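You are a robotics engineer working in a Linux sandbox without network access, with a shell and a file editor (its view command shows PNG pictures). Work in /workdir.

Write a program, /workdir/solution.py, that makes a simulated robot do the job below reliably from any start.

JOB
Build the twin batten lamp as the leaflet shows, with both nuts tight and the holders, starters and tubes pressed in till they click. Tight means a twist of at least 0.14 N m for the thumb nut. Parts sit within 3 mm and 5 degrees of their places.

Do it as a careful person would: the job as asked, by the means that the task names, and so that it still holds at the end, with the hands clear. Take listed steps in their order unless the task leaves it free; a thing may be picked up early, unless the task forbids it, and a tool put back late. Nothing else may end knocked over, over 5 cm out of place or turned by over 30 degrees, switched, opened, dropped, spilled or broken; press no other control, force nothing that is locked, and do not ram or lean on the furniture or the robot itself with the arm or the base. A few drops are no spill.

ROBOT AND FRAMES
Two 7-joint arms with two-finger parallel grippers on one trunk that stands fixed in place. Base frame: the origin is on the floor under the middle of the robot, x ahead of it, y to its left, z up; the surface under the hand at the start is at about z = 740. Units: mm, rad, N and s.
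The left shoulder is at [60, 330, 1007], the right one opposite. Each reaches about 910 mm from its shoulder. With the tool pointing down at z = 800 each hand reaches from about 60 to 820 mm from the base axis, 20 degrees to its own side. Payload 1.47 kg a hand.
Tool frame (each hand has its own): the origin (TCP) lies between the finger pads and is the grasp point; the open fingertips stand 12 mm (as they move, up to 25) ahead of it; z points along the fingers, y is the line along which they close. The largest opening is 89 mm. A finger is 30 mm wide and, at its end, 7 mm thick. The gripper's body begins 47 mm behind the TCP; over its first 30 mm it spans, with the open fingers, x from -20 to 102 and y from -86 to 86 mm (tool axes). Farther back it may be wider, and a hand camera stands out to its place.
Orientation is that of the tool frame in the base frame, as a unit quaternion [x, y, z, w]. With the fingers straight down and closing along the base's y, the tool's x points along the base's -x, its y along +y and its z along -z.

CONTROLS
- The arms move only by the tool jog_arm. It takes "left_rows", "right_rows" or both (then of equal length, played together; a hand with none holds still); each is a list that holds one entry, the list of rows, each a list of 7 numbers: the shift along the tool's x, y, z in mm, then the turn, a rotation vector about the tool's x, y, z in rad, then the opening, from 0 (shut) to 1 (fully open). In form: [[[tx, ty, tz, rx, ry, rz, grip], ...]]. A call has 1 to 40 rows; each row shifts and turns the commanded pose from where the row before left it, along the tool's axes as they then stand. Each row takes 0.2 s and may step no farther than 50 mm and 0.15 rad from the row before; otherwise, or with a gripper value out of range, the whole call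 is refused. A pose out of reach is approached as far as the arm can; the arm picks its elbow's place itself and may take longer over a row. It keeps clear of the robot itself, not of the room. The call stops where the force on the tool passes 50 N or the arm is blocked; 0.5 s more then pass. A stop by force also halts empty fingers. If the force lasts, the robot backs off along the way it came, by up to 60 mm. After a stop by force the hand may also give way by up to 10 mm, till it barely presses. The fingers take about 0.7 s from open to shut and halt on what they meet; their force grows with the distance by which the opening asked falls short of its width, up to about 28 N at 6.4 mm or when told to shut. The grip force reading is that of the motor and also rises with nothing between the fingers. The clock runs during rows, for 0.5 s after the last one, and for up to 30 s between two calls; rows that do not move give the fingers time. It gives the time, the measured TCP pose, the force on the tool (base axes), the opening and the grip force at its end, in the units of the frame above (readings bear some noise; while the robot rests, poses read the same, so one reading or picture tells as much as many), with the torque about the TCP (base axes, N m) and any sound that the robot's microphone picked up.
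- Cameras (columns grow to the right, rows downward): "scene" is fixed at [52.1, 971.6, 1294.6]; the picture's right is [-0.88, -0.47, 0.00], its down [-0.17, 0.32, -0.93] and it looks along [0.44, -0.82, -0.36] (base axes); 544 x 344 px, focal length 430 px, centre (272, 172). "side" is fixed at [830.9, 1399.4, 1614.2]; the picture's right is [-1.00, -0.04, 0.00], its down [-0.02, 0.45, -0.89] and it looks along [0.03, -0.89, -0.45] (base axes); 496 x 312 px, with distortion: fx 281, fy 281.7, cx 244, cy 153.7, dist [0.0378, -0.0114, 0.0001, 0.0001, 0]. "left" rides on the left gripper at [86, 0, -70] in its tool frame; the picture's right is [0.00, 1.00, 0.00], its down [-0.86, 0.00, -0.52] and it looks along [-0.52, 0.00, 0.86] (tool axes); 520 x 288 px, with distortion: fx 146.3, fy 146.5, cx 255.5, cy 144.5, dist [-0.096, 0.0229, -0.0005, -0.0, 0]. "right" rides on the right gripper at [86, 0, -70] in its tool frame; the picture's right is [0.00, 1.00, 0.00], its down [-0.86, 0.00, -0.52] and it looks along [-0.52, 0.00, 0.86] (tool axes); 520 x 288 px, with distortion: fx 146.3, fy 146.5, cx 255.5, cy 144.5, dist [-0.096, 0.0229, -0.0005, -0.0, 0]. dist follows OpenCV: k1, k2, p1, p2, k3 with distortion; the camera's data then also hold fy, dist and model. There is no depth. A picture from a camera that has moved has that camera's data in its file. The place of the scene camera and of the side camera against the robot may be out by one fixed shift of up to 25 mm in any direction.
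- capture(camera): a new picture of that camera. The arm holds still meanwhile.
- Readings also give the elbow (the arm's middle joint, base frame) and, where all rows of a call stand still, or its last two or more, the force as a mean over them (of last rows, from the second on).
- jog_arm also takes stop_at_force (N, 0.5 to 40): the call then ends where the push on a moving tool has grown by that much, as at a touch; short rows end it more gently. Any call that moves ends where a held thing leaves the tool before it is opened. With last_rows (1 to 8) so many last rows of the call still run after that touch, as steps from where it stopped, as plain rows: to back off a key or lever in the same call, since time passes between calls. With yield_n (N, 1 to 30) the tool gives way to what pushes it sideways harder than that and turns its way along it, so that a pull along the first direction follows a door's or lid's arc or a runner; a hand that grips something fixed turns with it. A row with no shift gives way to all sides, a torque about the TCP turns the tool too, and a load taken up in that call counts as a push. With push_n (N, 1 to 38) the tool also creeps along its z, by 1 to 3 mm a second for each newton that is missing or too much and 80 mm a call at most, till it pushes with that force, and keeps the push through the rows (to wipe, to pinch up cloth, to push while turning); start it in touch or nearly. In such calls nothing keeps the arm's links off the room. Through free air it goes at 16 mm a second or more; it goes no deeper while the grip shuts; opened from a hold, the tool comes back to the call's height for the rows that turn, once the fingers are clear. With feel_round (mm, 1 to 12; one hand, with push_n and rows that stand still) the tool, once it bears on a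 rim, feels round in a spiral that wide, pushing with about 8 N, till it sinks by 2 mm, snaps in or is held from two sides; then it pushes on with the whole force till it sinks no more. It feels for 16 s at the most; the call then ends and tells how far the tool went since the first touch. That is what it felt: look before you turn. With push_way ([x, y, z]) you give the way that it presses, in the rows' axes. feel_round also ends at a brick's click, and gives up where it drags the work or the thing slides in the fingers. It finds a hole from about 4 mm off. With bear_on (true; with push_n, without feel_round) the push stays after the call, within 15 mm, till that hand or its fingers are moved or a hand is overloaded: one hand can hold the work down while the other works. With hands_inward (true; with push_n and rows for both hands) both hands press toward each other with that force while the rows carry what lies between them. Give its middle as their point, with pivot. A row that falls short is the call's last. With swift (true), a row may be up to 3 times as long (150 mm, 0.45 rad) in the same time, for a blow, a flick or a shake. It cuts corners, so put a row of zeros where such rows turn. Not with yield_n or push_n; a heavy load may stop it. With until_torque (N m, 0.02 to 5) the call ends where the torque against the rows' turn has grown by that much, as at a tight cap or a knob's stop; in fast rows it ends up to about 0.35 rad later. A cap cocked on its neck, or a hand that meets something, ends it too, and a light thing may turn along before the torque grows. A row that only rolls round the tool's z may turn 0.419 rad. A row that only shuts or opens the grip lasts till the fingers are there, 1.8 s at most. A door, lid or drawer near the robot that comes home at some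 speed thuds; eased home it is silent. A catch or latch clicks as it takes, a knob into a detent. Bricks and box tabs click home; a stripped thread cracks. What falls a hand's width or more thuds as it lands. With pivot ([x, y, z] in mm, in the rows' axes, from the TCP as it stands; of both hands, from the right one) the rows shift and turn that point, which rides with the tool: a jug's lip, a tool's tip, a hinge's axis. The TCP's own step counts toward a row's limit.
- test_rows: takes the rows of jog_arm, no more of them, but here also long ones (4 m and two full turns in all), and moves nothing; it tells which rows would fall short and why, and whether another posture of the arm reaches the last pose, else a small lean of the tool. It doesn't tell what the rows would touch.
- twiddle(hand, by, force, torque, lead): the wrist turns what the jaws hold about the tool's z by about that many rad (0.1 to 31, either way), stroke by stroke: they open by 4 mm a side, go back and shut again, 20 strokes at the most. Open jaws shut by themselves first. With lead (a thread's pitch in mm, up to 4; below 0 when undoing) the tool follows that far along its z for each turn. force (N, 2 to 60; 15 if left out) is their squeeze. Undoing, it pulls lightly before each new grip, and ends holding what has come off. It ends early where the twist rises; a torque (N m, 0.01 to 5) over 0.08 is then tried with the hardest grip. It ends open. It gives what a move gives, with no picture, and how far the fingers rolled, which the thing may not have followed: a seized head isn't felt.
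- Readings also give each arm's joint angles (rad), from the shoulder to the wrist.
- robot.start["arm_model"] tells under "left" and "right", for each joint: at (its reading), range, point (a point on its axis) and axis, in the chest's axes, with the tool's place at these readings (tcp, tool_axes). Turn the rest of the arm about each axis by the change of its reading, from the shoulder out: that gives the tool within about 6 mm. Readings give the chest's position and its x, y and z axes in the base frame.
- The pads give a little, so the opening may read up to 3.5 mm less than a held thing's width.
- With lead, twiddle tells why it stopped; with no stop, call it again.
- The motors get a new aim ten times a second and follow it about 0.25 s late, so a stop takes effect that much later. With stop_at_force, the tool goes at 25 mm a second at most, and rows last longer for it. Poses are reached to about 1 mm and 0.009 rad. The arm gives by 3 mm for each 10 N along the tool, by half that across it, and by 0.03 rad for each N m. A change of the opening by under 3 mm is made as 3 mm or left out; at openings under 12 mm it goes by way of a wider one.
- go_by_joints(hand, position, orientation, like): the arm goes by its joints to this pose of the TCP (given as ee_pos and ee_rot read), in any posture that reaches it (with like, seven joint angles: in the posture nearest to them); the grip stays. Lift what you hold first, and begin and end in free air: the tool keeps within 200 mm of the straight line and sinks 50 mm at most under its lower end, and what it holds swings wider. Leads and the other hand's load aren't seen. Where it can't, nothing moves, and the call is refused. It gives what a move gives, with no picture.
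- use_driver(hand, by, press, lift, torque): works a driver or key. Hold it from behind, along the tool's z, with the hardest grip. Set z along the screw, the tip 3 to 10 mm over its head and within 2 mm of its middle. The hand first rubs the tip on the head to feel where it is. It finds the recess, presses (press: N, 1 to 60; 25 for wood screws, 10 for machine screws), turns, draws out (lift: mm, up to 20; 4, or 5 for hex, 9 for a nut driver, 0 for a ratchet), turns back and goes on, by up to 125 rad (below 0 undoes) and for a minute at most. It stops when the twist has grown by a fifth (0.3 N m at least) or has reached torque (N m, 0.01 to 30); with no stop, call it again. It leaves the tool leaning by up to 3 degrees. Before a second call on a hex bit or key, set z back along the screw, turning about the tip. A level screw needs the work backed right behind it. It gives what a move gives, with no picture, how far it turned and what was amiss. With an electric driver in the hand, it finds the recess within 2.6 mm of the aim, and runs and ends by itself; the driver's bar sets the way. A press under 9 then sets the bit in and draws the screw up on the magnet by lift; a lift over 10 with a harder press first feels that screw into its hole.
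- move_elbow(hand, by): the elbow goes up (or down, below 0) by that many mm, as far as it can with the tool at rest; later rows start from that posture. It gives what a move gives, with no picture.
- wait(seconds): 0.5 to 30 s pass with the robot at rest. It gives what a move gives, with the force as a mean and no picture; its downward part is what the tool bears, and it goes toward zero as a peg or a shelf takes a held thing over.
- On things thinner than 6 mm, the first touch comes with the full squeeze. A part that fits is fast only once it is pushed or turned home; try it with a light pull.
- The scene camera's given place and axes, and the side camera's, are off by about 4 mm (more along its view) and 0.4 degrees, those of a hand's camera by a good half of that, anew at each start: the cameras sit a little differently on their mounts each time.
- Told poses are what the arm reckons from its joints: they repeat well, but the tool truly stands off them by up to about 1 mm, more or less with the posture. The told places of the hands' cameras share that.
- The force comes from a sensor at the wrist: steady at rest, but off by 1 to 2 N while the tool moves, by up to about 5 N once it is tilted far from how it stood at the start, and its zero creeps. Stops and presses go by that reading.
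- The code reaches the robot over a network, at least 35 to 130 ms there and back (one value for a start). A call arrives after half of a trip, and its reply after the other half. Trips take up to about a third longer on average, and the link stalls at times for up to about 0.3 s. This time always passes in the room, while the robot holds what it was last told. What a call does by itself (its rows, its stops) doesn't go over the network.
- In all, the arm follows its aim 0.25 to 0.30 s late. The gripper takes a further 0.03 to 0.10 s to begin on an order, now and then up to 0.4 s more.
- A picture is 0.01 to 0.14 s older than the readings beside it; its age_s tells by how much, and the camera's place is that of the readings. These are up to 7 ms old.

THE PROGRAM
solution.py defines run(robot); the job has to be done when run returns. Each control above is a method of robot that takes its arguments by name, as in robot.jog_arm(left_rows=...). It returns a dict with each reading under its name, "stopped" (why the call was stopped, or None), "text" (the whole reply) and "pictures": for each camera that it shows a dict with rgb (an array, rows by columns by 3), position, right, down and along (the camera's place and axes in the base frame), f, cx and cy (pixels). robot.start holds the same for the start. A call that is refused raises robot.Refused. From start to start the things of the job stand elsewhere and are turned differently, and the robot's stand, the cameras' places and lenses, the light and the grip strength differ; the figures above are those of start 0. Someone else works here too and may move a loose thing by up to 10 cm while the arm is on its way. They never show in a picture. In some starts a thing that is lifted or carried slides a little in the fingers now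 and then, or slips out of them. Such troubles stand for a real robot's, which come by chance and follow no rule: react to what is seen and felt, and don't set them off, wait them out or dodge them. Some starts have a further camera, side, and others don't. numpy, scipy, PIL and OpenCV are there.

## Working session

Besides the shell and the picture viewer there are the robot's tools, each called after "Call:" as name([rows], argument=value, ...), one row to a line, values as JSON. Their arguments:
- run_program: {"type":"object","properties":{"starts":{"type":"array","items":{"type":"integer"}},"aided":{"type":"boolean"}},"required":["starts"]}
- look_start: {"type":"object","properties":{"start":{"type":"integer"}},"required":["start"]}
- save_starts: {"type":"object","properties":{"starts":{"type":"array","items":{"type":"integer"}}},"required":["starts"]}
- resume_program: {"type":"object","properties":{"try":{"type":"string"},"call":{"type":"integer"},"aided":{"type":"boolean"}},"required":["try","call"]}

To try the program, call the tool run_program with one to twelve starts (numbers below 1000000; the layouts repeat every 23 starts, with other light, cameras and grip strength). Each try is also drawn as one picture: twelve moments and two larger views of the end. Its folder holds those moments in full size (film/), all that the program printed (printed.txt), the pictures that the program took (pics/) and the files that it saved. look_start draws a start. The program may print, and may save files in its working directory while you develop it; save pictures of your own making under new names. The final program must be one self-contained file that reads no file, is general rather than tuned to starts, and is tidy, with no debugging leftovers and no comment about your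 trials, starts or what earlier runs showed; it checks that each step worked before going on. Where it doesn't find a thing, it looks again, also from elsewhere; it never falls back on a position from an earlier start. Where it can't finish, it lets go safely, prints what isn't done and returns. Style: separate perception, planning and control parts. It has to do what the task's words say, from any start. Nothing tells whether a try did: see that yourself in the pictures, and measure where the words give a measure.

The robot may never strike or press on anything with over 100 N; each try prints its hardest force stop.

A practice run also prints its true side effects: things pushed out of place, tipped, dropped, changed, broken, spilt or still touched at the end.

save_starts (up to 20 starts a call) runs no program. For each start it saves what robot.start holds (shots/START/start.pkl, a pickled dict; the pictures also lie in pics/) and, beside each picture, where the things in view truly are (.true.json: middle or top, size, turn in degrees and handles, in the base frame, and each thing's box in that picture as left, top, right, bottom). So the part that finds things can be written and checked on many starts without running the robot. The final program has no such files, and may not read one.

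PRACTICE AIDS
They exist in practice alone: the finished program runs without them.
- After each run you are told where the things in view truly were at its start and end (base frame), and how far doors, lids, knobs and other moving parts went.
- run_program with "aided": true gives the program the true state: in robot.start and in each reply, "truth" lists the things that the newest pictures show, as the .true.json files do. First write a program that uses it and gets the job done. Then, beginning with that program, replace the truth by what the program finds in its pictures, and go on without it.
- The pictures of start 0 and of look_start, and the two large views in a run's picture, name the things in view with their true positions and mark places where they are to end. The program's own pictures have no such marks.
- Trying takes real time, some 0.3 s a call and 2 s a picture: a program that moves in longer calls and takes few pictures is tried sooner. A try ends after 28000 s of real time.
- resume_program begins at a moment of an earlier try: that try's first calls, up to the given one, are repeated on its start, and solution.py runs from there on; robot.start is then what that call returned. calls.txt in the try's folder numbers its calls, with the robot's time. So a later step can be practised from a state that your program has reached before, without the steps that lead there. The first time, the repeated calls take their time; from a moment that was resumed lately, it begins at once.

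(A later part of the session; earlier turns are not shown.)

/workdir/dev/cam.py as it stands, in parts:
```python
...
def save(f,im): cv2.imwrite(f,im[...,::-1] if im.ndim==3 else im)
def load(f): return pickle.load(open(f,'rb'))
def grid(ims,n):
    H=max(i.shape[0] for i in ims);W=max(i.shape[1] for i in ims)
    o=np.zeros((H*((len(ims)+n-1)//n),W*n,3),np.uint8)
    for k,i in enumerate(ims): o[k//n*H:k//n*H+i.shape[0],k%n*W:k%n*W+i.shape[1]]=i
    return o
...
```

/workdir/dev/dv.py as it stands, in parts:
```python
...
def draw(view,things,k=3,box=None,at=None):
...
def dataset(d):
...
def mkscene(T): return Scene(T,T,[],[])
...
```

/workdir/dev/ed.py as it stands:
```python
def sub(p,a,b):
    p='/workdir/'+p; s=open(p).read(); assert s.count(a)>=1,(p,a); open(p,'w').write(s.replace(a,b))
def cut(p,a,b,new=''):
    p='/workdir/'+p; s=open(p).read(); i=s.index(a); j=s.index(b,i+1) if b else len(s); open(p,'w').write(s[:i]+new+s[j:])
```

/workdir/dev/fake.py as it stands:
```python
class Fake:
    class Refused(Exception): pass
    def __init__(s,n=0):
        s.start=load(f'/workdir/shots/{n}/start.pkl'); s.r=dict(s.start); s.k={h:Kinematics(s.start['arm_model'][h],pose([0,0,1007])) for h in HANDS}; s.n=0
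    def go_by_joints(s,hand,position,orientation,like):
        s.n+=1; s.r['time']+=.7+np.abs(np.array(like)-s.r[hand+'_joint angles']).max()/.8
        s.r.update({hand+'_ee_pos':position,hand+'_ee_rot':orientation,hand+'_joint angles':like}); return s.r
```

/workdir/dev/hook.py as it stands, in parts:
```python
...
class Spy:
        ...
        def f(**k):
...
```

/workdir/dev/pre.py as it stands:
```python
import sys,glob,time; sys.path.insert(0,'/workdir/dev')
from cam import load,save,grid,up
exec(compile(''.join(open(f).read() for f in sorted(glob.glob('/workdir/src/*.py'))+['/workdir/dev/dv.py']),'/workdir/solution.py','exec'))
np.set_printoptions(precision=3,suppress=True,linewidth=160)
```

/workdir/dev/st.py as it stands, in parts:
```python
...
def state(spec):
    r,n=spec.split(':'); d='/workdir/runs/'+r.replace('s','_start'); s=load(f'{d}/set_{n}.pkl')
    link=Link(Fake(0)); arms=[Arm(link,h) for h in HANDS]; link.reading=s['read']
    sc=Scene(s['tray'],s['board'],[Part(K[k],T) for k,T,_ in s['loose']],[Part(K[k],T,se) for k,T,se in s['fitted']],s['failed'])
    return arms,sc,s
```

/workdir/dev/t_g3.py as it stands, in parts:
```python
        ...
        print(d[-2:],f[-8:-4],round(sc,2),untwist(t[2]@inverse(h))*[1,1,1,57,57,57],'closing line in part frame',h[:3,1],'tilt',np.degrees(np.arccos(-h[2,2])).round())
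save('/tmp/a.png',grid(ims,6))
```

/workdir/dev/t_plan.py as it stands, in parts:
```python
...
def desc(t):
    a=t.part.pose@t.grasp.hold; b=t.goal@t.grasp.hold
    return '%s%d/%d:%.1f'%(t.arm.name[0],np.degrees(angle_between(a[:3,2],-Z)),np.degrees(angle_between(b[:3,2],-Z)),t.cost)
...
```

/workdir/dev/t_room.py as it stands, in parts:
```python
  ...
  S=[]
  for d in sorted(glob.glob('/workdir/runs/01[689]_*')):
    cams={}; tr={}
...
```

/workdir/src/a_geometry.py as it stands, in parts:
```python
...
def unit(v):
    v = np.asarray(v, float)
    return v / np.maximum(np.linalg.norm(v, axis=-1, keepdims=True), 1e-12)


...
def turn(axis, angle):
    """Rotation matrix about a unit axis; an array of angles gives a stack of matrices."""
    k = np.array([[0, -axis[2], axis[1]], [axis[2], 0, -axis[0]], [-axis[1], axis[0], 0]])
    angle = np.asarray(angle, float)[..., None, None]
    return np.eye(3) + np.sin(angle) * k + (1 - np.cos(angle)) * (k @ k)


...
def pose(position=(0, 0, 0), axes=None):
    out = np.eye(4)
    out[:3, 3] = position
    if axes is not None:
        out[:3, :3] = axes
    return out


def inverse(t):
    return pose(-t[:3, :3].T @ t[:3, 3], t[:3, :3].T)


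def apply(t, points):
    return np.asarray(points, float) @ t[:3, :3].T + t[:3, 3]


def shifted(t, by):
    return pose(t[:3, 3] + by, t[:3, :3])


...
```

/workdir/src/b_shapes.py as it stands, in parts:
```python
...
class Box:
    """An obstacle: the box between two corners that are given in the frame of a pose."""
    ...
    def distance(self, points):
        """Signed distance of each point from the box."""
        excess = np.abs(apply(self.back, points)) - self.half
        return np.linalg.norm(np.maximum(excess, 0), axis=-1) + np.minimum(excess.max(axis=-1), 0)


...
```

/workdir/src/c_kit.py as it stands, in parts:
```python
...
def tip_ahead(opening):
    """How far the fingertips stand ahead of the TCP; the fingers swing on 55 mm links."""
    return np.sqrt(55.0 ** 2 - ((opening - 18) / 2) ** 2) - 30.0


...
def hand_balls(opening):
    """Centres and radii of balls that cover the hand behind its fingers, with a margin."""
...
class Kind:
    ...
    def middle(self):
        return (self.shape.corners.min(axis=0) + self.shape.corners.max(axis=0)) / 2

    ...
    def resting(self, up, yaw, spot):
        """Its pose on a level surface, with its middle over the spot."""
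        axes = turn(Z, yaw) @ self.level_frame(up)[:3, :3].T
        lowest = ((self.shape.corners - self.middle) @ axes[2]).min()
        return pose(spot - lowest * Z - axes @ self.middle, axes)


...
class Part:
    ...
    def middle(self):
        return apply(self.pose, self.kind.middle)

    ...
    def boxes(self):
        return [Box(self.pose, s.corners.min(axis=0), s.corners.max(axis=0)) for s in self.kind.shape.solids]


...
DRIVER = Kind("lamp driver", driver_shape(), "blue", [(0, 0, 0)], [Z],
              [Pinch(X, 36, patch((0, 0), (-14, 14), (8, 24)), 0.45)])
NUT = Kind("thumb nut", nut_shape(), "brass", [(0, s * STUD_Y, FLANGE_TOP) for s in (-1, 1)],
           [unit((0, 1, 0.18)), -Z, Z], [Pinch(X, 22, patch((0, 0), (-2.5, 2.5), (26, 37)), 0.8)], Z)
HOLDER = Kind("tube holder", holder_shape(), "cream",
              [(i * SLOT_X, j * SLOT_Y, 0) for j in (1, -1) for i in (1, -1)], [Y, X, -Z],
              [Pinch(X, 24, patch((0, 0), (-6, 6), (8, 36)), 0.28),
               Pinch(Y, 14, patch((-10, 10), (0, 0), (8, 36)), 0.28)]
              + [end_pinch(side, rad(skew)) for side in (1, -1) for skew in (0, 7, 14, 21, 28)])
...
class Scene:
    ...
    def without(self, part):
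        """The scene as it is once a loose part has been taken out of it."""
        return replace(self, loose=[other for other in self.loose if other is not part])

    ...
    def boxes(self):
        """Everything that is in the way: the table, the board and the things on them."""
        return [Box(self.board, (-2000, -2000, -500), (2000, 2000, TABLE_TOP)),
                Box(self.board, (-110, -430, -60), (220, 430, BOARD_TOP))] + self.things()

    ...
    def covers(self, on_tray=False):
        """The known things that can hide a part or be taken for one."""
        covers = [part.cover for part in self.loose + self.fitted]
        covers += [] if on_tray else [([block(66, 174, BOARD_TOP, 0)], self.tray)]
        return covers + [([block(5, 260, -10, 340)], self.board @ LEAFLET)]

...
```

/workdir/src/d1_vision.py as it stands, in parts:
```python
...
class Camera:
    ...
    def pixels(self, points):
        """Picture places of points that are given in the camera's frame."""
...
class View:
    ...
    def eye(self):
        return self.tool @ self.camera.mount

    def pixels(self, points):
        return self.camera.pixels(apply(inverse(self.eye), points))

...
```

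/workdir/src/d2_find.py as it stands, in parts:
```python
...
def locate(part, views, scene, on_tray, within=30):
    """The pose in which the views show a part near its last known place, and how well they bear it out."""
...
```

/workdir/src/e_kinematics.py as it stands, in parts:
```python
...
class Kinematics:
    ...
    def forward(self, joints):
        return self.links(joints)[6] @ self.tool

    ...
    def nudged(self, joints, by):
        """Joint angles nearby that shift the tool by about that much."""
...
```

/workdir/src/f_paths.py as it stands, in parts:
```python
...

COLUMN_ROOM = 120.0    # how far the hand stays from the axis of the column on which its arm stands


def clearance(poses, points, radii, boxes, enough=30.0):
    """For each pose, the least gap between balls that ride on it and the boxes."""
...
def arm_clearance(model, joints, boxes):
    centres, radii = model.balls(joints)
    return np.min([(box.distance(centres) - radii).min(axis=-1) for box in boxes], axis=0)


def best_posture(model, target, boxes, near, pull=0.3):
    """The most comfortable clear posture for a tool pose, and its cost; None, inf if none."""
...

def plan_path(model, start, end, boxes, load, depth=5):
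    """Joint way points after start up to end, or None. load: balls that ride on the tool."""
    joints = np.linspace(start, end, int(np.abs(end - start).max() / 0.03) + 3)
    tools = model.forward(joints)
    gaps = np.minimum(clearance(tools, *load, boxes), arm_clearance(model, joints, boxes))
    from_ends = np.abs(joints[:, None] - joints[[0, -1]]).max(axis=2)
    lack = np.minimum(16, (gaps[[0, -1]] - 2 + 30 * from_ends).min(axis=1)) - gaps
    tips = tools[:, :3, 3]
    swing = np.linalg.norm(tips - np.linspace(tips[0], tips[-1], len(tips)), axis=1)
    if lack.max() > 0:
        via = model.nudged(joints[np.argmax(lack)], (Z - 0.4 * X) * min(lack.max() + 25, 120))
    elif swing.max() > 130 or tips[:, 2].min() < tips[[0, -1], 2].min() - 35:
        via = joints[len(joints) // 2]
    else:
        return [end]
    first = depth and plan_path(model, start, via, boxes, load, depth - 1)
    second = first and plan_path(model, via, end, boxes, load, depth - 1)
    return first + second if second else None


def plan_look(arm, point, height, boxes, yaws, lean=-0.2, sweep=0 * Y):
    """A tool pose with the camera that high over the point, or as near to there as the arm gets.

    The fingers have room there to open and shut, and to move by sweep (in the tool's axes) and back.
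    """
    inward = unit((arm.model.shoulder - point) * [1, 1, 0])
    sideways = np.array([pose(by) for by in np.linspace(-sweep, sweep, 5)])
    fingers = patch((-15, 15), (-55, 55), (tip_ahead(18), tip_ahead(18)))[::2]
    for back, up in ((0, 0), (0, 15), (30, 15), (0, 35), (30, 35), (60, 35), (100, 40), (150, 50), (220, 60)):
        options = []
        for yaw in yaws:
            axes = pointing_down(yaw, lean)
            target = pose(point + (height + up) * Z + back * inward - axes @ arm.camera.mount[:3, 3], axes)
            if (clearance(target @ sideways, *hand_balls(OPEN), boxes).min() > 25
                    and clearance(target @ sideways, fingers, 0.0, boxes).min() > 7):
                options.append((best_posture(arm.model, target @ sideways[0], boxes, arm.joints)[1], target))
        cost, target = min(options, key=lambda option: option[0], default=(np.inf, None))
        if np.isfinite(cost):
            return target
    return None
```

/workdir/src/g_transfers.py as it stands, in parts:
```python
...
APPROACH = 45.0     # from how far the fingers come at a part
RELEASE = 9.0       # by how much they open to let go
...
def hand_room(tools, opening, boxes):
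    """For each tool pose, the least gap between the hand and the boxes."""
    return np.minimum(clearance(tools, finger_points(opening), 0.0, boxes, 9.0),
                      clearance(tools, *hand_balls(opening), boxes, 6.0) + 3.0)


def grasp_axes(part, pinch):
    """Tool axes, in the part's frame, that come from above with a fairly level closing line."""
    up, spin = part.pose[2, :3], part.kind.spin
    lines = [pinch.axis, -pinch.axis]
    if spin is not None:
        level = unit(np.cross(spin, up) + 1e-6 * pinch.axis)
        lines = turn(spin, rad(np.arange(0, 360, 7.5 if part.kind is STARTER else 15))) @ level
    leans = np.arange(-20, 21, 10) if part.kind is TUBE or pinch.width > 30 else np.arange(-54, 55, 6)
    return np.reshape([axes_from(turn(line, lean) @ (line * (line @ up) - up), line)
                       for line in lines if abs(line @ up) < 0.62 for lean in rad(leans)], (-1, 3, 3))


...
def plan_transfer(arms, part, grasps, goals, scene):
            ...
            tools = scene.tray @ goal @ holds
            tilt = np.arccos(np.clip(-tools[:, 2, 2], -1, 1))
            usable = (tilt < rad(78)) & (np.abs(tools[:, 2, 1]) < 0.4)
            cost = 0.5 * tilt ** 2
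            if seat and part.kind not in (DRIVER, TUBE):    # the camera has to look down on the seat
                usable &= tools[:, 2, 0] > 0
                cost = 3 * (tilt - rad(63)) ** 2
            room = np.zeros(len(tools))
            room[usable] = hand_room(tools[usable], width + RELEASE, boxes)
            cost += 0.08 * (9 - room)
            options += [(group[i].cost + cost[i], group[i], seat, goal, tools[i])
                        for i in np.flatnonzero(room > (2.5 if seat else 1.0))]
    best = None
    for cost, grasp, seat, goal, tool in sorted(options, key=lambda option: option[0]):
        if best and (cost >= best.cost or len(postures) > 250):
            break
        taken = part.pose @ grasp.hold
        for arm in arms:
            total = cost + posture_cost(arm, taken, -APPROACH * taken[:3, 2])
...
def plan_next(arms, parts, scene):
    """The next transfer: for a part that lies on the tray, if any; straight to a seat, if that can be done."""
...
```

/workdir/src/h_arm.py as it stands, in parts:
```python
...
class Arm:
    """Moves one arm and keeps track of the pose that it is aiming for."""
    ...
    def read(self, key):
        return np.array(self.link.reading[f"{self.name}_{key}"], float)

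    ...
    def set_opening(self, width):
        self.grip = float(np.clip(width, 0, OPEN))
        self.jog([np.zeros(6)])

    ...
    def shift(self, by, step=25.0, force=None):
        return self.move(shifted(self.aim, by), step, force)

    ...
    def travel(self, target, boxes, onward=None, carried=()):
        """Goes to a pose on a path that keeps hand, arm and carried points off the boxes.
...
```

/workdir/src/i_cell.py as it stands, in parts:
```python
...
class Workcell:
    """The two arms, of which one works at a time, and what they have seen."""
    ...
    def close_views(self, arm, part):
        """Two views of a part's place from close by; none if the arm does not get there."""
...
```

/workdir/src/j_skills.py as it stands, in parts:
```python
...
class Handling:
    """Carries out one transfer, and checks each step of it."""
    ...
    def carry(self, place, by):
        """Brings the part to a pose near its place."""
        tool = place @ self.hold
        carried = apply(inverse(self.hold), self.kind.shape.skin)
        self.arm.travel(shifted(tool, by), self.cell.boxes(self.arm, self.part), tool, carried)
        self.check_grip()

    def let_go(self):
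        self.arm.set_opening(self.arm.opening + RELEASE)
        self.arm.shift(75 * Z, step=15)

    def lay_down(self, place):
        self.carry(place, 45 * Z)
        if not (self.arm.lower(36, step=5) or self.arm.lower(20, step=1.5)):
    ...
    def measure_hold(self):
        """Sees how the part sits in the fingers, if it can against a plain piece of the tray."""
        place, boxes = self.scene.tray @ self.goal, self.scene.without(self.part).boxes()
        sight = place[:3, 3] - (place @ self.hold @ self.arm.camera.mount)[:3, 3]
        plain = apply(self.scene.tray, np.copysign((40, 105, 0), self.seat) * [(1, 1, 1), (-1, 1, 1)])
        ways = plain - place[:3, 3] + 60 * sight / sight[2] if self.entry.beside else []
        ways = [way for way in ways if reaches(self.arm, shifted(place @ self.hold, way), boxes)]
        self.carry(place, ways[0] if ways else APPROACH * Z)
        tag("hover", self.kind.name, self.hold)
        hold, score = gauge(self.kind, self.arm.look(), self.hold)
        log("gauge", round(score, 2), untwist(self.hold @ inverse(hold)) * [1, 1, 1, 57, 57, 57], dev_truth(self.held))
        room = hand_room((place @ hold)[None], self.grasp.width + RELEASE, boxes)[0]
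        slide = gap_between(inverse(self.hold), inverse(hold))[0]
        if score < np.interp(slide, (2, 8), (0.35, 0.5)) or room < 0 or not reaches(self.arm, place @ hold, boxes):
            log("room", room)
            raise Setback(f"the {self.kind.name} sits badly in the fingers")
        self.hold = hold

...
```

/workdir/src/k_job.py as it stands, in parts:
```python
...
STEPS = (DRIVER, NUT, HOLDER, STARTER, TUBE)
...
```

```bash
cd /workdir; cat > dev/t_room2.py <<'E'
exec(open('/workdir/dev/pre.py').read())
def fp(opening,backs):
    half, tip, points = opening / 2, tip_ahead(opening), []
    for back in backs:
        thick = np.interp(back, (0, 11, 58), (7, 14, 32))
        ring = [(x, thick) for x in np.linspace(-9, 9, 5)] + [(x, y) for x in (-15, 15) for y in (0, 7)]
        points += [(x, s * (half + y), tip - back) for x, y in ring for s in (1, -1)]
    return np.array(points)
things=[b for k in (DRIVER,NUT,HOLDER) for s in k.seats for b in Part(k,pose(s)).boxes()]
rows=[]
for s in load('/tmp/room.pkl'):
    if len(s['z'])<2: continue
    h=s['hold']; eye=(h@s['mount'])[:3,3]; h=shifted(h,(s['z'][0]-8)*eye/eye[2])
    T=max((pose(s['seat'],turn(Z,yaw))@h for yaw in (0,np.pi)),key=lambda T:hand_room(T[None],30,things)[0])
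    zs=np.arange(-6,12,.25); Ts=np.array([shifted(T,z*Z) for z in zs]); out=[]
    for L in (42,46,50,54):
        g=clearance(Ts,fp(21,range(30,L+1,2)),0.0,things); out.append(zs[g<0].max() if (g<0).any() else -9)
    g=clearance(Ts,*hand_balls(21),things); out.append(zs[g<0].max() if (g<0).any() else -9)
    rows.append((min(s['z'][1:]),len(s['z'])-1,s['id'],round(np.degrees(np.arctan2(-T[0,2],-T[1,2]*np.sign(s['seat'][1])))),np.array(out),hand_room(T[None],21,things).round(1),hand_room(T[None],30,things).round(1)))
for r in sorted(rows,key=lambda r:-r[0])[:42]: print(*r)
E
OMP_NUM_THREADS=1 python3 dev/t_room2.py; cat dev/t_plan.py
```

```text
7.7 16 016_start12:655 169 [11.5  11.5  11.5  11.5   7.75] [-3.4] [0.1]
7.7 16 016_start12:711 -10 [-9.  -9.  -9.  -9.  -2.5] [3.] [3.3]
6.61 1 018_start27:750 37 [-9. -9. -9. -5. -9.] [8.6] [9.]
6.49 16 019_start55:494 168 [11.5 11.5 11.5 11.5  7.5] [-3.] [0.7]
6.32 1 /016_start9:388 172 [-9.  3.  3.  3. -1.] [3.6] [4.8]
6.21 16 019_start55:421 169 [11.   11.   11.   11.    6.75] [-2.3] [1.3]
6.2 1 019_start56:382 -168 [-9.    3.5   3.5   3.5   1.75] [1.4] [4.4]
5.54 16 019_start47:599 -170 [-9.   9.5  9.5  9.5  5.5] [-1.2] [2.4]
5.17 16 019_start47:681 -169 [-9.    9.75  9.75  9.75  6.  ] [-1.7] [1.9]
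4.84 4 019_start46:487 -170 [-9.    9.25  9.25  9.25  5.75] [-1.4] [2.2]
4.6 1 /016_start3:483 -165 [8.5 8.5 8.5 8.5 5.5] [-2.2] [0.5]
4.55 8 019_start57:456 170 [-9.    9.75  9.75  9.75  5.75] [-1.2] [2.5]
4.2 1 019_start49:482 -169 [-9.   8.   8.   8.   4.5] [-0.7] [2.7]
3.53 1 019_start55:623 169 [-9.    8.25  8.25  8.25  4.75] [-0.8] [2.6]
3.3 1 016_start10:413 -168 [-9.  8.  8.  8.  5.] [-1.1] [2.2]
3.0 2 019_start53:393 -169 [-9.    5.    5.    5.    3.25] [0.3] [3.4]
2.99 1 019_start56:443 169 [-9.    7.25  7.25  7.25  4.  ] [-0.4] [2.9]
2.2 15 /016_start3:618 166 [-9.    3.25  3.25  3.25  2.75] [0.5] [3.]
1.91 1 019_start48:465 -168 [-9.    4.    4.    4.    0.75] [2.2] [4.2]
1.9 1 019_start54:454 34 [-9 -9 -9 -9 -9] [9.] [9.]
1.8 1 /016_start1:396 -166 [-9.    4.    4.    4.    3.25] [0.] [2.8]
1.8 1 018_start27:623 -169 [-9.    2.25  2.25  2.25  0.  ] [2.9] [5.]
1.8 1 019_start50:421 -169 [-9.    1.5   1.5   1.5  -0.75] [3.6] [5.1]
1.79 1 /016_start4:741 167 [-9.    4.75  4.75  4.75  2.  ] [1.1] [3.4]
1.74 1 018_start39:504 -169 [-9.   3.5  3.5  3.5  1. ] [2.1] [5.2]
1.71 1 019_start48:551 -109 [-9 -9 -9 -9 -9] [7.8] [3.7]
1.7 1 /016_start9:435 -109 [-9 -9 -9 -9 -9] [8.4] [4.5]
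1.7 1 018_start29:729 -32 [-9.    4.25  4.25  4.25  0.75] [2.2] [3.9]
1.7 1 019_start50:476 169 [-9.    1.75  1.75  1.75 -1.5 ] [4.1] [4.1]
1.69 1 016_start14:375 -170 [-9.    1.75  1.75  1.75 -1.25] [4.] [5.3]
1.64 2 /016_start5:548 -171 [-9.   2.5  2.5  2.5 -1.5] [3.9] [5.4]
1.64 1 /016_start8:429 27 [-9.   -9.   -9.    0.25  1.  ] [2.1] [3.1]
1.63 1 016_start14:430 -168 [-9.    3.75  3.75  3.75  2.  ] [1.2] [4.2]
1.6 1 /016_start6:455 -170 [-9.  2.  2.  2. -1.] [3.6] [4.6]
1.6 1 /016_start8:464 169 [-9.  3.  3.  3.  1.] [2.] [4.4]
1.6 1 018_start41:472 -170 [-9.    5.25  5.25  5.25  1.75] [1.5] [5.]
1.6 1 019_start46:431 -175 [-9.    7.75  7.75  7.75  1.25] [2.2] [4.1]
1.6 1 019_start47:566 32 [-9.   -9.   -2.5  -2.5  -5.25] [6.7] [7.8]
1.6 1 019_start51:414 13 [-9.  -9.  -9.  -9.  -1.5] [4.3] [3.3]
1.6 1 019_start51:470 -169 [-9.   -2.5  -2.5  -2.5  -4.75] [4.7] [5.]
1.6 1 019_start53:471 170 [-9.  -1.5 -1.5 -1.5 -4.5] [5.] [5.2]
1.6 1 019_start55:947 55 [-9. -9. -9. -4. -9.] [7.8] [9.]
exec(open('/workdir/dev/pre.py').read()); exec(open('/workdir/dev/fake.py').read())
K={k.name:k for k in (DRIVER,NUT,HOLDER,STARTER,TUBE)}
L=load('/workdir/dev/layouts.pkl')
link=Link(Fake(0)); arms=[Arm(link,h) for h in HANDS]
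def desc(t):
    a=t.part.pose@t.grasp.hold; b=t.goal@t.grasp.hold
    return '%s%d/%d:%.1f'%(t.arm.name[0],np.degrees(angle_between(a[:3,2],-Z)),np.degrees(angle_between(b[:3,2],-Z)),t.cost)
for n in [int(a) for a in sys.argv[1:]] or sorted(L):
    sc=mkscene(L[n][0]); sc.loose=[Part(K[k],T) for k,T in L[n][1]]; out=str(n); t0=time.time()
    for k in K.values():
        seats=list(k.seats); out+=' |'
        while seats:
            P=[p for p in sc.loose if p.kind is k]
            t=next(filter(None,(f(arms,p,seats,sc,r) for r in (1.5,.4) for f in (plan_fitting,plan_relaying) for p in P)),None)
            if t and not t.seat:
                out+=' [%s w%d/%d @%d,%d]'%(desc(t),t.grasp.width,t.grasp.opening,*apply(t.goal,k.middle)[:2].round()); t.part.pose=sc.tray@t.goal; continue
            if t: out+=' '+desc(t); seat,goal,p=t.seat,t.goal,t.part
            else: out+=' NO'; seat=seats[0]; goal=pose(seat); p=P[0]
            seats.remove(seat); sc.loose.remove(p); sc.fitted.append(Part(k,sc.tray@goal))
    print(out,'%.0fs'%(time.time()-t0),flush=True)
```

```bash
cd /workdir; python3 - <<'E'
exec(open('/workdir/dev/ed.py').read())
sub('src/g_transfers.py','''def grasp_axes(''','''def placing_room(tools, width, boxes):
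    """The least gaps while the hand holds a part of that width, and as it lets go."""
    return np.minimum(hand_room(tools, width, boxes), hand_room(tools, width + RELEASE, boxes))


def grasp_axes(''')
sub('src/g_transfers.py','''            room[usable] = hand_room(tools[usable], width + RELEASE, boxes)
            cost += 0.08 * (9 - room)
''','''            room[usable] = placing_room(tools[usable], width, boxes)
            cost += np.interp(room, (1, 5, 9), (1.4 if seat else 0.64, 0.32, 0))
''')
sub('src/j_skills.py','room = hand_room((place @ hold)[None], self.grasp.width + RELEASE, boxes)[0]','room = placing_room((place @ hold)[None], self.grasp.width, boxes)[0]')
sub('src/j_skills.py','''    def let_go(self):
        self.arm.set_opening(self.arm.opening + RELEASE)
        self.arm.shift(75 * Z, step=15)
''','''    def let_go(self):
        """Opens a little and rises along the faces of the pads, so that they do not catch the part."""
        self.arm.set_opening(self.arm.opening + RELEASE)
        closing = self.arm.aim[:3, 1]
        self.arm.shift(75 * unit(Z - closing * closing[2]), step=15)
''')
cut('src/f_paths.py','def plan_path','def plan_look','''def travel_room(model, joints, boxes, load):
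    """For each set of joint angles, the least gap of the arm and of the balls (load) that ride on its tool."""
    return np.minimum(clearance(model.forward(joints), *load, boxes), arm_clearance(model, joints, boxes))


def lifted_clear(model, joints, boxes, load):
    """Joint angles that lift the tool till it is well clear of the boxes, or None."""
    for _ in range(12):
        clear = travel_room(model, joints[None], boxes, load)[0] > PATH_ROOM
        joints = model.nudged(joints, 20 * (Z - 0.4 * X))
        if clear and travel_room(model, joints[None], boxes, load)[0] > PATH_ROOM:
            return joints
    return None


def plan_path(model, start, end, boxes, load, depth=5):
    """Joint way points after start up to end, or None. Only near its ends does a path come close to things."""
    joints = np.linspace(start, end, int(np.abs(end - start).max() / 0.015) + 3)
    gaps = travel_room(model, joints, boxes, load)
    from_ends = np.abs(joints[:, None] - joints[[0, -1]]).max(axis=2)
    lack = np.minimum(PATH_ROOM, (gaps[[0, -1]] - 2 + 60 * from_ends).min(axis=1)) - gaps
    tips = model.forward(joints)[:, :3, 3]
    swing = np.linalg.norm(tips - np.linspace(tips[0], tips[-1], len(tips)), axis=1)
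    if lack.max() > 0:
        via = lifted_clear(model, joints[np.argmax(lack)], boxes, load)
    elif swing.max() > 130 or tips[:, 2].min() < tips[[0, -1], 2].min() - 35:
        via = joints[len(joints) // 2]
    else:
        return [end]
    first = depth and via is not None and plan_path(model, start, via, boxes, load, depth - 1)
    second = first and plan_path(model, via, end, boxes, load, depth - 1)
    return first + second if second else None


''')
sub('src/f_paths.py','''COLUMN_ROOM = 120.0    # how far the hand stays from the axis of the column on which its arm stands
''','''COLUMN_ROOM = 120.0    # how far the hand stays from the axis of the column on which its arm stands
PATH_ROOM = 20.0       # how far arm, hand and load stay from all else on their way
''')
sub('dev/t_plan.py','t=next(filter(None,(f(arms,p,seats,sc,r) for r in (1.5,.4) for f in (plan_fitting,plan_relaying) for p in P)),None)','t=next(filter(None,(f(arms,p,sc,r) for r in (1.5,.4) for f in (plan_fitting,plan_relaying) for p in P)),None)')
sub('dev/t_plan.py','Part(k,sc.tray@goal))','Part(k,sc.tray@goal,seat))')
sub('dev/t_plan.py',"if t: out+=' '+desc(t);","if t: out+=' '+desc(t)+'r%.0f'%placing_room((sc.tray@t.goal@t.grasp.hold)[None],t.grasp.width,sc.without(t.part).boxes())[0];")
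E
export OMP_NUM_THREADS=1; (timeout 570 python3 dev/t_plan.py 0 1 2 3 4 5 6 7 8 9 10 11 > /tmp/o1 2>&1 & timeout 570 python3 dev/t_plan.py 12 13 14 15 16 17 18 19 20 21 22 > /tmp/o2 2>&1; wait); cat /tmp/o1 /tmp/o2 | sed 's/\[[^]]*\]/R/g; s/:[0-9.]*r/,/g' | cut -c1-200
```

```text
0 | l11/1,6 | l12/68,9 l18/62,8 | r30/60,9 r30/60,9 R l23/65,9 R l24/65,9 | r36/52,5 R l42/48,6 | l0/15,9 l15/14,9 44s
1 | l0/0,6 | l12/68,9 l24/50,4 | r24/65,5 l24/66,9 l24/63,8 R r29/60,9 | r36/53,4 R l42/47,6 | l17/17,9 l17/9,5 41s
2 | l14/3,5 | l17/63,9 l23/64,3 | r30/59,9 r30/60,9 r42/48,9 l27/59,5 | r42/48,3 R r42/48,7 | l17/17,8 l30/0,4 41s
3 | l0/0,6 | l6/73,8 l18/68,5 | l0/64,9 R r29/60,9 R l23/65,9 R r29/60,9 | r48/39,3 R l42/48,3 | l17/17,9 l17/9,5 46s
4 | r23/0,6 | l18/61,9 l30/49,3 | r30/60,9 l18/72,9 R l24/65,9 r36/52,3 | r42/46,7 R l42/48,6 | r17/17,9 r17/17,7 44s
5 | l0/0,9 | l18/61,8 l18/63,4 | r30/60,9 l24/65,9 R r29/60,9 R l23/65,9 | R l42/48,6 R l42/48,6 | l15/14,9 l17/9,4 69s
6 | l0/0,6 | l18/68,8 l18/62,7 | r30/59,9 r42/47,9 l24/66,9 R l23/65,9 | r48/41,3 r42/47,5 | l9/17,9 l17/17,9 11s
7 | l0/0,6 | l12/71,5 l18/61,8 | r24/64,9 l24/65,9 l24/66,9 R r29/60,9 | R l42/48,7 R l42/48,7 | l15/14,9 l17/17,9 66s
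8 | l0/0,6 | l12/71,9 l12/71,5 | r30/59,9 r24/65,5 R l23/65,9 R l23/65,9 | r38/53,6 r42/46,3 | l0/14,9 l14/15,9 15s
9 | l0/0,6 | l11/68,9 l18/61,3 | r30/59,9 r24/66,7 R l23/65,9 R r29/60,9 | r36/53,3 r42/46,7 | l17/17,9 l17/10,5 14s
10 | l0/0,6 | l12/67,9 l30/49,5 | r30/60,8 r30/60,9 r30/59,9 R l23/65,9 | r36/50,6 R l42/47,7 | r17/17,9 r17/17,7 41s
11 | l0/0,6 | l12/68,9 l24/57,6 | r36/53,3 r30/59,6 R l24/65,9 R l24/65,9 | r42/47,7 R r42/48,5 | r9/17,9 r15/15,7 40s
12 | l0/0,6 | l12/68,9 l30/50,4 | r18/72,5 l24/66,9 R l24/65,9 R r29/60,9 | r36/51,3 R l42/48,6 | r9/17,9 r14/14,8 45s
13 | l0/0,6 | l18/63,9 l24/58,8 | l24/65,9 r7/60,7 l24/65,5 R r29/60,9 | r48/43,4 R l42/48,5 | l0/15,9 l15/14,9 40s
14 | l10/1,6 | l12/69,9 l18/63,4 | r30/59,9 l24/66,9 R l23/65,9 R r29/60,9 | r42/44,5 R l36/54,5 | l17/17,9 l17/9,5 48s
15 | l0/0,6 | l12/67,9 l12/72,6 | r30/59,9 R l23/65,9 R l23/65,9 R r29/60,9 | l36/50,3 l42/47,3 | l0/14,9 l14/15,9 19s
16 | l0/0,6 | l18/63,8 l18/61,4 | r30/59,9 r24/66,5 l24/67,9 R l23/65,9 | r42/51,5 R l42/48,4 | l15/14,9 l17/10,4 41s
17 | l11/1,6 | l12/69,9 l19/72,6 | l24/66,9 r24/65,9 l30/58,7 R r29/60,9 | r36/54,4 r48/39,5 | l0/15,9 l15/14,9 11s
18 | l0/0,6 | l12/70,9 R r17/61,9 | l36/72,4 r24/65,9 l18/72,9 R r29/60,9 | R l42/48,5 R r42/48,5 | l17/17,9 l17/10,5 75s
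19 | l12/4,5 | l18/64,8 l19/70,3 | r30/60,9 r24/65,5 l36/70,4 R l24/65,9 | r48/42,5 R l42/48,3 | l17/17,9 l30/0,6 29s
20 | l0/0,6 | l12/71,8 l15/75,6 | l18/71,9 r24/65,9 R l23/65,9 R r29/60,9 | R l42/48,7 R r42/47,7 | l17/17,9 l17/10,5 62s
21 | l0/0,6 | l18/62,9 l18/60,5 | r24/66,9 l24/66,5 R l23/65,9 R r29/60,9 | r36/51,6 R l42/48,7 | l15/14,9 l17/17,9 41s
22 | l0/0,6 | l11/68,9 l24/47,4 | r36/53,3 l24/65,9 l24/64,9 r30/58,9 | R r42/48,5 R l42/48,7 | l17/17,9 l17/9,5 68s
```

```bash
cd /workdir; cat dev/fake.py; cat > dev/t_path1.py <<'E'
exec(open('/workdir/dev/st.py').read())
arms,sc,s=state('019s47:533'); a=arms[1]; L=s['L']; print(L.keys())
boxes=sc.boxes()+arms[0].boxes(); load=(L['points'],np.pad(L['radii'],(0,len(L['points'])-len(L['radii']))))
print(a.joints,L['joints'],a.pose[:3,3],L['target'][:3,3],travel_room(a.model,np.array([a.joints,L['joints']]),boxes,load))
for p in sc.loose: print(p.kind.name,p.middle.round())
P=plan_path(a.model,a.joints,L['joints'],boxes,load); print(P and [a.model.forward(q)[:3,3].round() for q in P])
E
OMP_NUM_THREADS=1 python3 dev/t_path1.py; grep -h "no clear path" runs/01[4-9]*/log.txt | wc -l
```

```text
class Fake:
    class Refused(Exception): pass
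    def __init__(s,n=0):
        s.start=load(f'/workdir/shots/{n}/start.pkl'); s.r=dict(s.start); s.k={h:Kinematics(s.start['arm_model'][h],pose([0,0,1007])) for h in HANDS}; s.n=0
    def go_by_joints(s,hand,position,orientation,like):
        s.n+=1; s.r['time']+=.7+np.abs(np.array(like)-s.r[hand+'_joint angles']).max()/.8
        s.r.update({hand+'_ee_pos':position,hand+'_ee_rot':orientation,hand+'_joint angles':like}); return s.r
dict_keys(['target', 'onward', 'joints', 'centres', 'radii', 'points'])
[-0.129  0.801  1.229  1.99  -0.712  1.152 -2.194] [-0.668 -1.387  1.705  2.058  0.72   1.378 -1.479] [325.8  59.9 816.9] [280.709  -0.895 804.125] [30.    26.092]
light tube [718.  10. 769.]
light tube [770.  11. 768.]
starter [ 707. -312.  765.]
starter [305. -46. 751.]
None
3
```

```bash
cd /workdir; cat > dev/mk_paths.py <<'E'
exec(open('/workdir/dev/pre.py').read()); exec(open('/workdir/dev/fake.py').read())
K={k.name:k for k in STEPS}; L=load('/workdir/dev/layouts.pkl'); OUT=[]
class F(Fake):
    def go_by_joints(s,hand,position,orientation,like): s.r=dict(Fake.go_by_joints(s,hand,position,orientation,like),text='',stopped=None); return s.r
def spy(model,start,end,boxes,load,depth=5): OUT.append((NAME,'left' if model.shoulder[1]>0 else 'right',start,end,[(b.half,b.back) for b in boxes],load)); return [end]
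plan_path=spy
def put(a,T):
    q,_=best_posture(a.model,T,[Box(pose(),(0,0,0),(1,1,1))],a.joints,pull=9)
    if q is not None: a.swing(T,q)
def opening(a,w): a.link.robot.r[a.name+'_opening']=w; a.link.reading=a.link.robot.r; a.grip=w
Arm.set_opening=opening; Arm.look=lambda a:None; Arm.move=lambda a,T,**k:put(a,T)
for n in map(int,sys.argv[2:]):
    cell=Workcell(F(0)); sc=cell.scene=mkscene(L[n][0]); sc.loose=[Part(K[k],T) for k,T in L[n][1]]; arms=list(cell.arms.values())
    for k in STEPS:
        while P:=[p for p in sc.loose if p.kind is k]:
            t=plan_next(arms,P,sc); a=t.arm; p=t.part; NAME='look'; cell.close_views(a,p)
            tool=p.pose@t.grasp.hold; a.set_opening(t.grasp.opening); NAME='pick'; a.travel(tool@pose(-APPROACH*Z),cell.boxes(a),tool)
            a.set_opening(t.grasp.width); put(a,shifted(tool,50*Z)); h=Handling(cell,t); NAME='carry'; h.carry(sc.tray@t.goal,45*Z)
            NAME='back'; put(a,shifted(a.pose,30*Z)); h.carry(p.pose,45*Z); h.carry(sc.tray@t.goal,45*Z); OUT.pop()
            put(a,shifted(a.pose,30*Z)); p.pose=sc.tray@t.goal
            if t.seat:
                p.seat=t.seat; sc.loose.remove(p); sc.fitted.append(p); NAME='check'; cell.close_views(a,p)
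pickle.dump(OUT,open(sys.argv[1],'wb')); print(len(OUT))
E
export OMP_NUM_THREADS=1; (timeout 570 python3 dev/mk_paths.py /tmp/p1.pkl 0 2 4 6 8 9 11 15 & timeout 570 python3 dev/mk_paths.py /tmp/p2.pkl 1 3 5 13 17 19 22; wait) 2>&1 | tail
cat > dev/t_paths.py <<'E'
exec(open('/workdir/dev/pre.py').read()); exec(open('/workdir/dev/fake.py').read()); import collections
if len(sys.argv)>1: s=open('/tmp/src_bak_0101/f_paths.py').read(); exec(s[s.index('def plan_path'):s.index('def plan_look')])
M=Fake(0).k; R=collections.defaultdict(list); t0=time.time()
for name,h,a,b,B,ld in load('/tmp/p1.pkl')+load('/tmp/p2.pkl'):
    boxes=[]
    for half,back in B: x=Box.__new__(Box); x.half,x.back=half,back; boxes.append(x)
    P=plan_path(M[h],a,b,boxes,ld); e=travel_room(M[h],np.array([a,b]),boxes,ld)
    if not P: print('FAIL',name,e.round(),np.abs(a-b).max().round(1)); continue
    g=min(travel_room(M[h],np.linspace(u,v,int(np.abs(u-v).max()/.008)+2),boxes,ld).min() for u,v in zip([a]+P,P)); R[name].append((len(P),g,e.min()))
for k,v in R.items(): v=np.array(v); print(k,len(v),'vias',np.bincount(v[:,0].astype(int)),'gap',np.sort(v[:,1])[:8].round(),'ends',np.sort(v[:,2])[:5].round())
print(time.time()-t0)
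E
```

```text
563
496
```

```bash
cd /workdir; export OMP_NUM_THREADS=1; (python3 dev/t_paths.py > /tmp/o1 2>&1 & python3 dev/t_paths.py old > /tmp/o2 2>&1; wait); tail -20 /tmp/o1; echo OLD; tail -20 /tmp/o2
```

```text
look 291 vias [  0 224  64   3] gap [11. 14. 17. 18. 19. 19. 20. 20.] ends [11. 14. 17. 18. 19.]
pick 201 vias [  0 159  36   4   2] gap [-1. 14. 15. 15. 17. 18. 19. 20.] ends [-1. 14. 15. 15. 17.]
carry 201 vias [  0  54 118  24   4   1] gap [18. 18. 20. 20. 20. 20. 20. 20.] ends [18. 18. 22. 26. 26.]
back 201 vias [ 0 98 85 15  2  1] gap [11. 16. 18. 20. 20. 21. 21. 21.] ends [11. 16. 18. 20. 21.]
check 165 vias [ 0 77 88] gap [14. 16. 16. 16. 16. 16. 17. 17.] ends [14. 16. 16. 16. 16.]
78.9055986404419
OLD
look 291 vias [  0 230  61] gap [11. 14. 16. 17. 17. 17. 17. 18.] ends [11. 14. 17. 18. 19.]
pick 201 vias [  0 176  19   5   1] gap [-15.  -1.  14.  15.  15.  16.  16.  16.] ends [-1. 14. 15. 15. 17.]
carry 201 vias [ 0 67 94 27  7  4  2] gap [-5. -4.  1.  2.  3. 11. 14. 15.] ends [18. 18. 22. 26. 26.]
back 201 vias [  0 113  66  14   3   2   2   1] gap [-13.  -6.   3.   3.   8.  11.  12.  13.] ends [11. 16. 18. 20. 21.]
check 165 vias [ 0 98 67] gap [14. 16. 16. 16. 16. 16. 16. 16.] ends [14. 16. 16. 16. 16.]
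61.57367658615112
```

```bash
cd /workdir; cat >> dev/t_path1.py <<'E'
real=plan_path
def plan_path(m,u,v,b,l,depth=5):
    J=np.linspace(u,v,12); print(' '*(5-depth),depth,m.forward(u)[:3,3].round(),m.forward(v)[:3,3].round(),travel_room(m,J,b,l).round(),m.forward(J)[:,2,3].min().round()); return real(m,u,v,b,l,depth)
plan_path(a.model,a.joints,L['joints'],boxes,load)
q=best_posture(a.model,L['target'],boxes,a.joints,pull=5)[0]; print(q); print(plan_path(a.model,a.joints,q,boxes,load))
E
OMP_NUM_THREADS=1 python3 dev/t_path1.py | tail -n +8
```

```text
 5 [325.  60. 817.] [281.  -1. 804.] [  30.   30.   30.   -2.  -41.  -80.  -99. -113. -115.  -86.  -37.   26.] 804.0
[-0.668 -1.387  1.705  2.057  0.72   1.379 -1.479]
 5 [325.  60. 817.] [281.  -1. 804.] [  30.   30.   30.   -2.  -41.  -80.  -99. -112. -116.  -86.  -37.   26.] 804.0
None
```

```bash
cd /workdir; grep -v "^ !" /tmp/sm019.txt | awk '/^#/{s=$2; next} s!~/47|55|57/ && (gsub(/\|/,"|")>2 || /SETBA|SOUND| H[+-]|block|tray/){print s,$0}' | cut -c1-420; echo; grep -h REFUSED runs/019_*/spy.txt | cut -c1-150 | awk '{$1="";print}' | sort | uniq -c | sort -rn | head -5; grep -n "seen with" runs/019_start54/log.txt | head -20 | cut -c1-120
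```

```text
019_start46 217 hold r  p0.77 g0.82(0.9,1,-1) ref5.7 (-0.0 0.2|8.7) (0.3 -0.1|8.4) F11/1>(-0.2 0.1|6.1) F26/4 P+0.1 c0.60
019_start46 478 star l  p0.60 g0.69(0.2,0,2) ref7.7 (0.6 0.2|5.4) F11/2>(0.6 0.2|4.8) (-0.6 -0.1|6.6) F12/3>(0.8 0.1|4.9) (0.2 -2.1|7.6) (0.2 0.5|4.8) F10/3>(0.6 0.2|4.5) F29/5 P-3.7 c0.64 F25/6 H+-0.1 c0.63
019_start48 159 nut l  p0.79 g0.83(2.5,5,-1) !169:room -5.514753947307675 laid0.1 !177:SETBA the thumb nut sits badly in the fingers !194:follo 0.81 [-0.83  0.43 -0.23]
019_start48 208 nut l  p0.76 g0.82(2.3,5,-1) !218:room -4.817975068880759 laid-0.1 !226:SETBA the thumb nut sits badly in the fingers !242:follo 0.88 [-0.7   0.39 -0.04]
019_start48 510 star l  p0.03 !514:SETBA the starter is not where it was !532:follo 0.87 [ 0.59  0.37 -0.14]
019_start49 373 hold r  p0.51 g0.52(1.6,1,5) ref10.9 (0.3 -0.0|8.6) (-1.2 0.4|8.7) (-0.2 -1.4|8.9) (1.0 1.6|7.0) F17/4 P+-0.5 c0.53
019_start49 471 star r  p0.75 g0.75(0.3,0,15) ref8.6 (0.6 0.2|4.2) F30/6 P-2.4 c0.68 F19/5 H+0.3 c0.68
019_start53 381 star r  p0.49 g0.65(1.2,2,-38) ref7.8 (0.0 0.7|7.7) (-0.0 -0.6|3.0) F30/5 P-1.4 c0.70 F16/3 H+0.4 c0.73
019_start54 346 hold l  p0.74 g0.73(0.6,1,0) ref9.7 (0.2 -0.5|7.1) F16/3 P+-0.1 c0.55 !376:SETBA no tube holder is to be seen !392:follo 0.81 [-0.01  0.51 -0.21]
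019_start56 373 star r  p0.73 g0.69(0.6,0,-1) ref8.2 (0.6 0.3|6.2) F12/3>(0.5 0.2|1.6) F21/4 !403:SOUND heard: pop P-0.1 c0.57
019_start56 432 star l  p0.61 g0.88(0.5,0,1) ref9.4 (-0.2 -0.6|3.0) F30/7 P-2.6 c0.60 F29/6 H+0.5 c0.67

     15  go_by_joints REFUSED it found no way there; nothing moved
2:38 t58 light tube near [668. 116. 762.] seen with score 0.81 False
3:42 t61 light tube near [722. 107. 762.] seen with score 0.85 False
4:46 t67 lamp driver near [455. 437. 767.] seen with score 0.72 False
5:50 t76 thumb nut near [635. 464. 763.] seen with score 0.69 False
6:54 t80 thumb nut near [677. 371. 763.] seen with score 0.71 False
7:59 t92 starter near [ 557. -238.  764.] seen with score 0.66 False
8:63 t100 starter near [ 587. -325.  754.] seen with score 0.72 False
9:68 t111 tube holder near [428.  92. 749.] seen with score 0.00 False
10:73 t118 tube holder near [ 545. -100.  761.] seen with score 0.93 False
11:77 t127 tube holder near [416. -40. 747.] seen with score 0.91 False
12:81 t137 tube holder near [ 533. -304.  761.] seen with score 0.90 False
13:85 t146 tube holder near [ 530. -106.  777.] seen with score 0.00 False
14:90 t160 tube holder near [440.  92. 771.] seen with score 0.00 False
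15:94 t166 tube holder near [674.  53. 766.] seen with score 0.00 False
16:100 t175 tube holder near [599. -61. 783.] seen with score 0.00 False
17:100 t175 tube holder near [599. -61. 783.] seen with score 0.00 True
18:112 t196 tube holder near [479. 269. 783.] seen with score 0.00 False
19:112 t196 tube holder near [479. 269. 783.] seen with score 0.00 True
20:117 t209 tube holder near [548. -64. 783.] seen with score 0.00 False
21:117 t209 tube holder near [548. -64. 783.] seen with score 0.00 True
```

```bash
cd /workdir; sed -n '396,408p' runs/019_start56/spy.txt | cut -c1-150; cat > dev/t_one.py <<'E'
exec(open('/workdir/dev/pre.py').read())
r,n=sys.argv[1].split(':'); n=int(n); V,tray=dataset('/workdir/runs/'+r.replace('s','_start')); k=next(k for k in STEPS if sys.argv[2] in k.name); c=np.array(eval(sys.argv[3]),float)
C=[v for v in V if n-3<v.n<=n]; sc=mkscene(tray[C[0].h]); p=Part(k,k.resting(k.ups[0],0,c)); p.pose=shifted(p.pose,c-p.middle)
print(locate(p,C,sc,False)[1]); real=supported; rc=colour_share; supported=lambda *a:True; colour_share=lambda *a:1
T,s=locate(p,C,sc,False); B=sc.boxes()
print(s,apply(T,k.middle),apply(inverse(sc.tray)@T,k.middle),real(k,T,B),(np.min([b.distance(apply(T,k.shape.core)+4*Z) for b in B],axis=0)<-1).mean(),min(b.distance(apply(T,k.shape.skin)).min() for b in B),rc(k.colour,C,apply(T,k.shape.core),sc.covers(),False))
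ims=[draw(v,[(k.shape,T)],k=4,box=200) for v in C]; v=C[0]; u=v.pixels(apply(T,k.middle)[None])[0].astype(int); print(v.rgb[u[1],u[0]],v.camera.white,[v.eye[:3,3] for v in C])
save('/tmp/a.png',grid(ims,2))
E
OMP_NUM_THREADS=1 python3 dev/t_one.py 019s54:68 holder 428,92,749
```

```text
396 jog_ r 942.1 rt1589 [591.6, 53.5, 804.3] F [-3.0, -1.7, 12.4] w 20.8  
397 jog_ r 943.2 rt1591 [591.6, 53.6, 804.4] F [-2.2, -1.2, 4.6] w 20.8  
398 jog_ r 944.4 rt1594 [591.6, 53.4, 804.2] F [-2.7, -0.4, 8.4] w 20.8  
399 jog_ r 945.7 rt1597 [591.7, 53.4, 804.1] F [-4.4, -2.7, 13.1] w 20.8  
400 jog_ r 946.9 rt1600 [591.9, 53.5, 804.1] F [-4.6, -2.4, 17.1] w 20.8  
401 jog_ r 948.2 rt1603 [591.9, 53.4, 803.9] F [-4.2, -2.0, 21.1] w 20.8  
402 jog_ r 949.4 rt1607 [591.2, 53.5, 803.1] F [-3.9, -2.7, 19.8] w 20.8  ['heard: snap']
403 jog_ r 950.9 rt1610 [591.3, 54.4, 803.1] F [-1.2, 0.3, 4.7] w 20.8  ['heard: pop']
404 jog_ r 952.4 rt1613 [591.1, 54.4, 803.0] F [-1.4, -0.8, 0.3] w 30.0  ['heard: snap']
405 jog_ r 954.0 rt1614 [590.4, 52.5, 874.7] F [-1.5, -0.3, 0.2] w 30.0  
406 go_b r 955.8 rt1616 [591.3, 16.0, 876.0] F [-1.2, -0.3, 0.1] w 30.0 {'dq': 0.01, 'q': [0.021, 0.709, 0.628, 1.482, -0.119, 1.011, -1.482]} 
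407 go_b r 957.0 rt1616 [610.4, -1.4, 846.2] F [-1.0, -0.3, -0.1] w 30.0 {'dq': 0.02, 'q': [0.086, 0.791, 0.559, 1.381, -0.213, 1.07, -1.487]} 
408 jog_ r 958.2 rt1617 [610.7, -1.7, 846.4] F [-1.1, -0.2, -0.1] w 88.8  
0.0
0.2535107554281826 [427.655  75.649 741.076] [-117.596  -34.158  -26.178] True 0.14583333333333334 -9.060585777983306 0.028983949
[189. 156. 117.] [1.035 1.008 0.957] [array([450.413, 104.828, 903.439]), array([407.139,  80.387, 903.574])]
```

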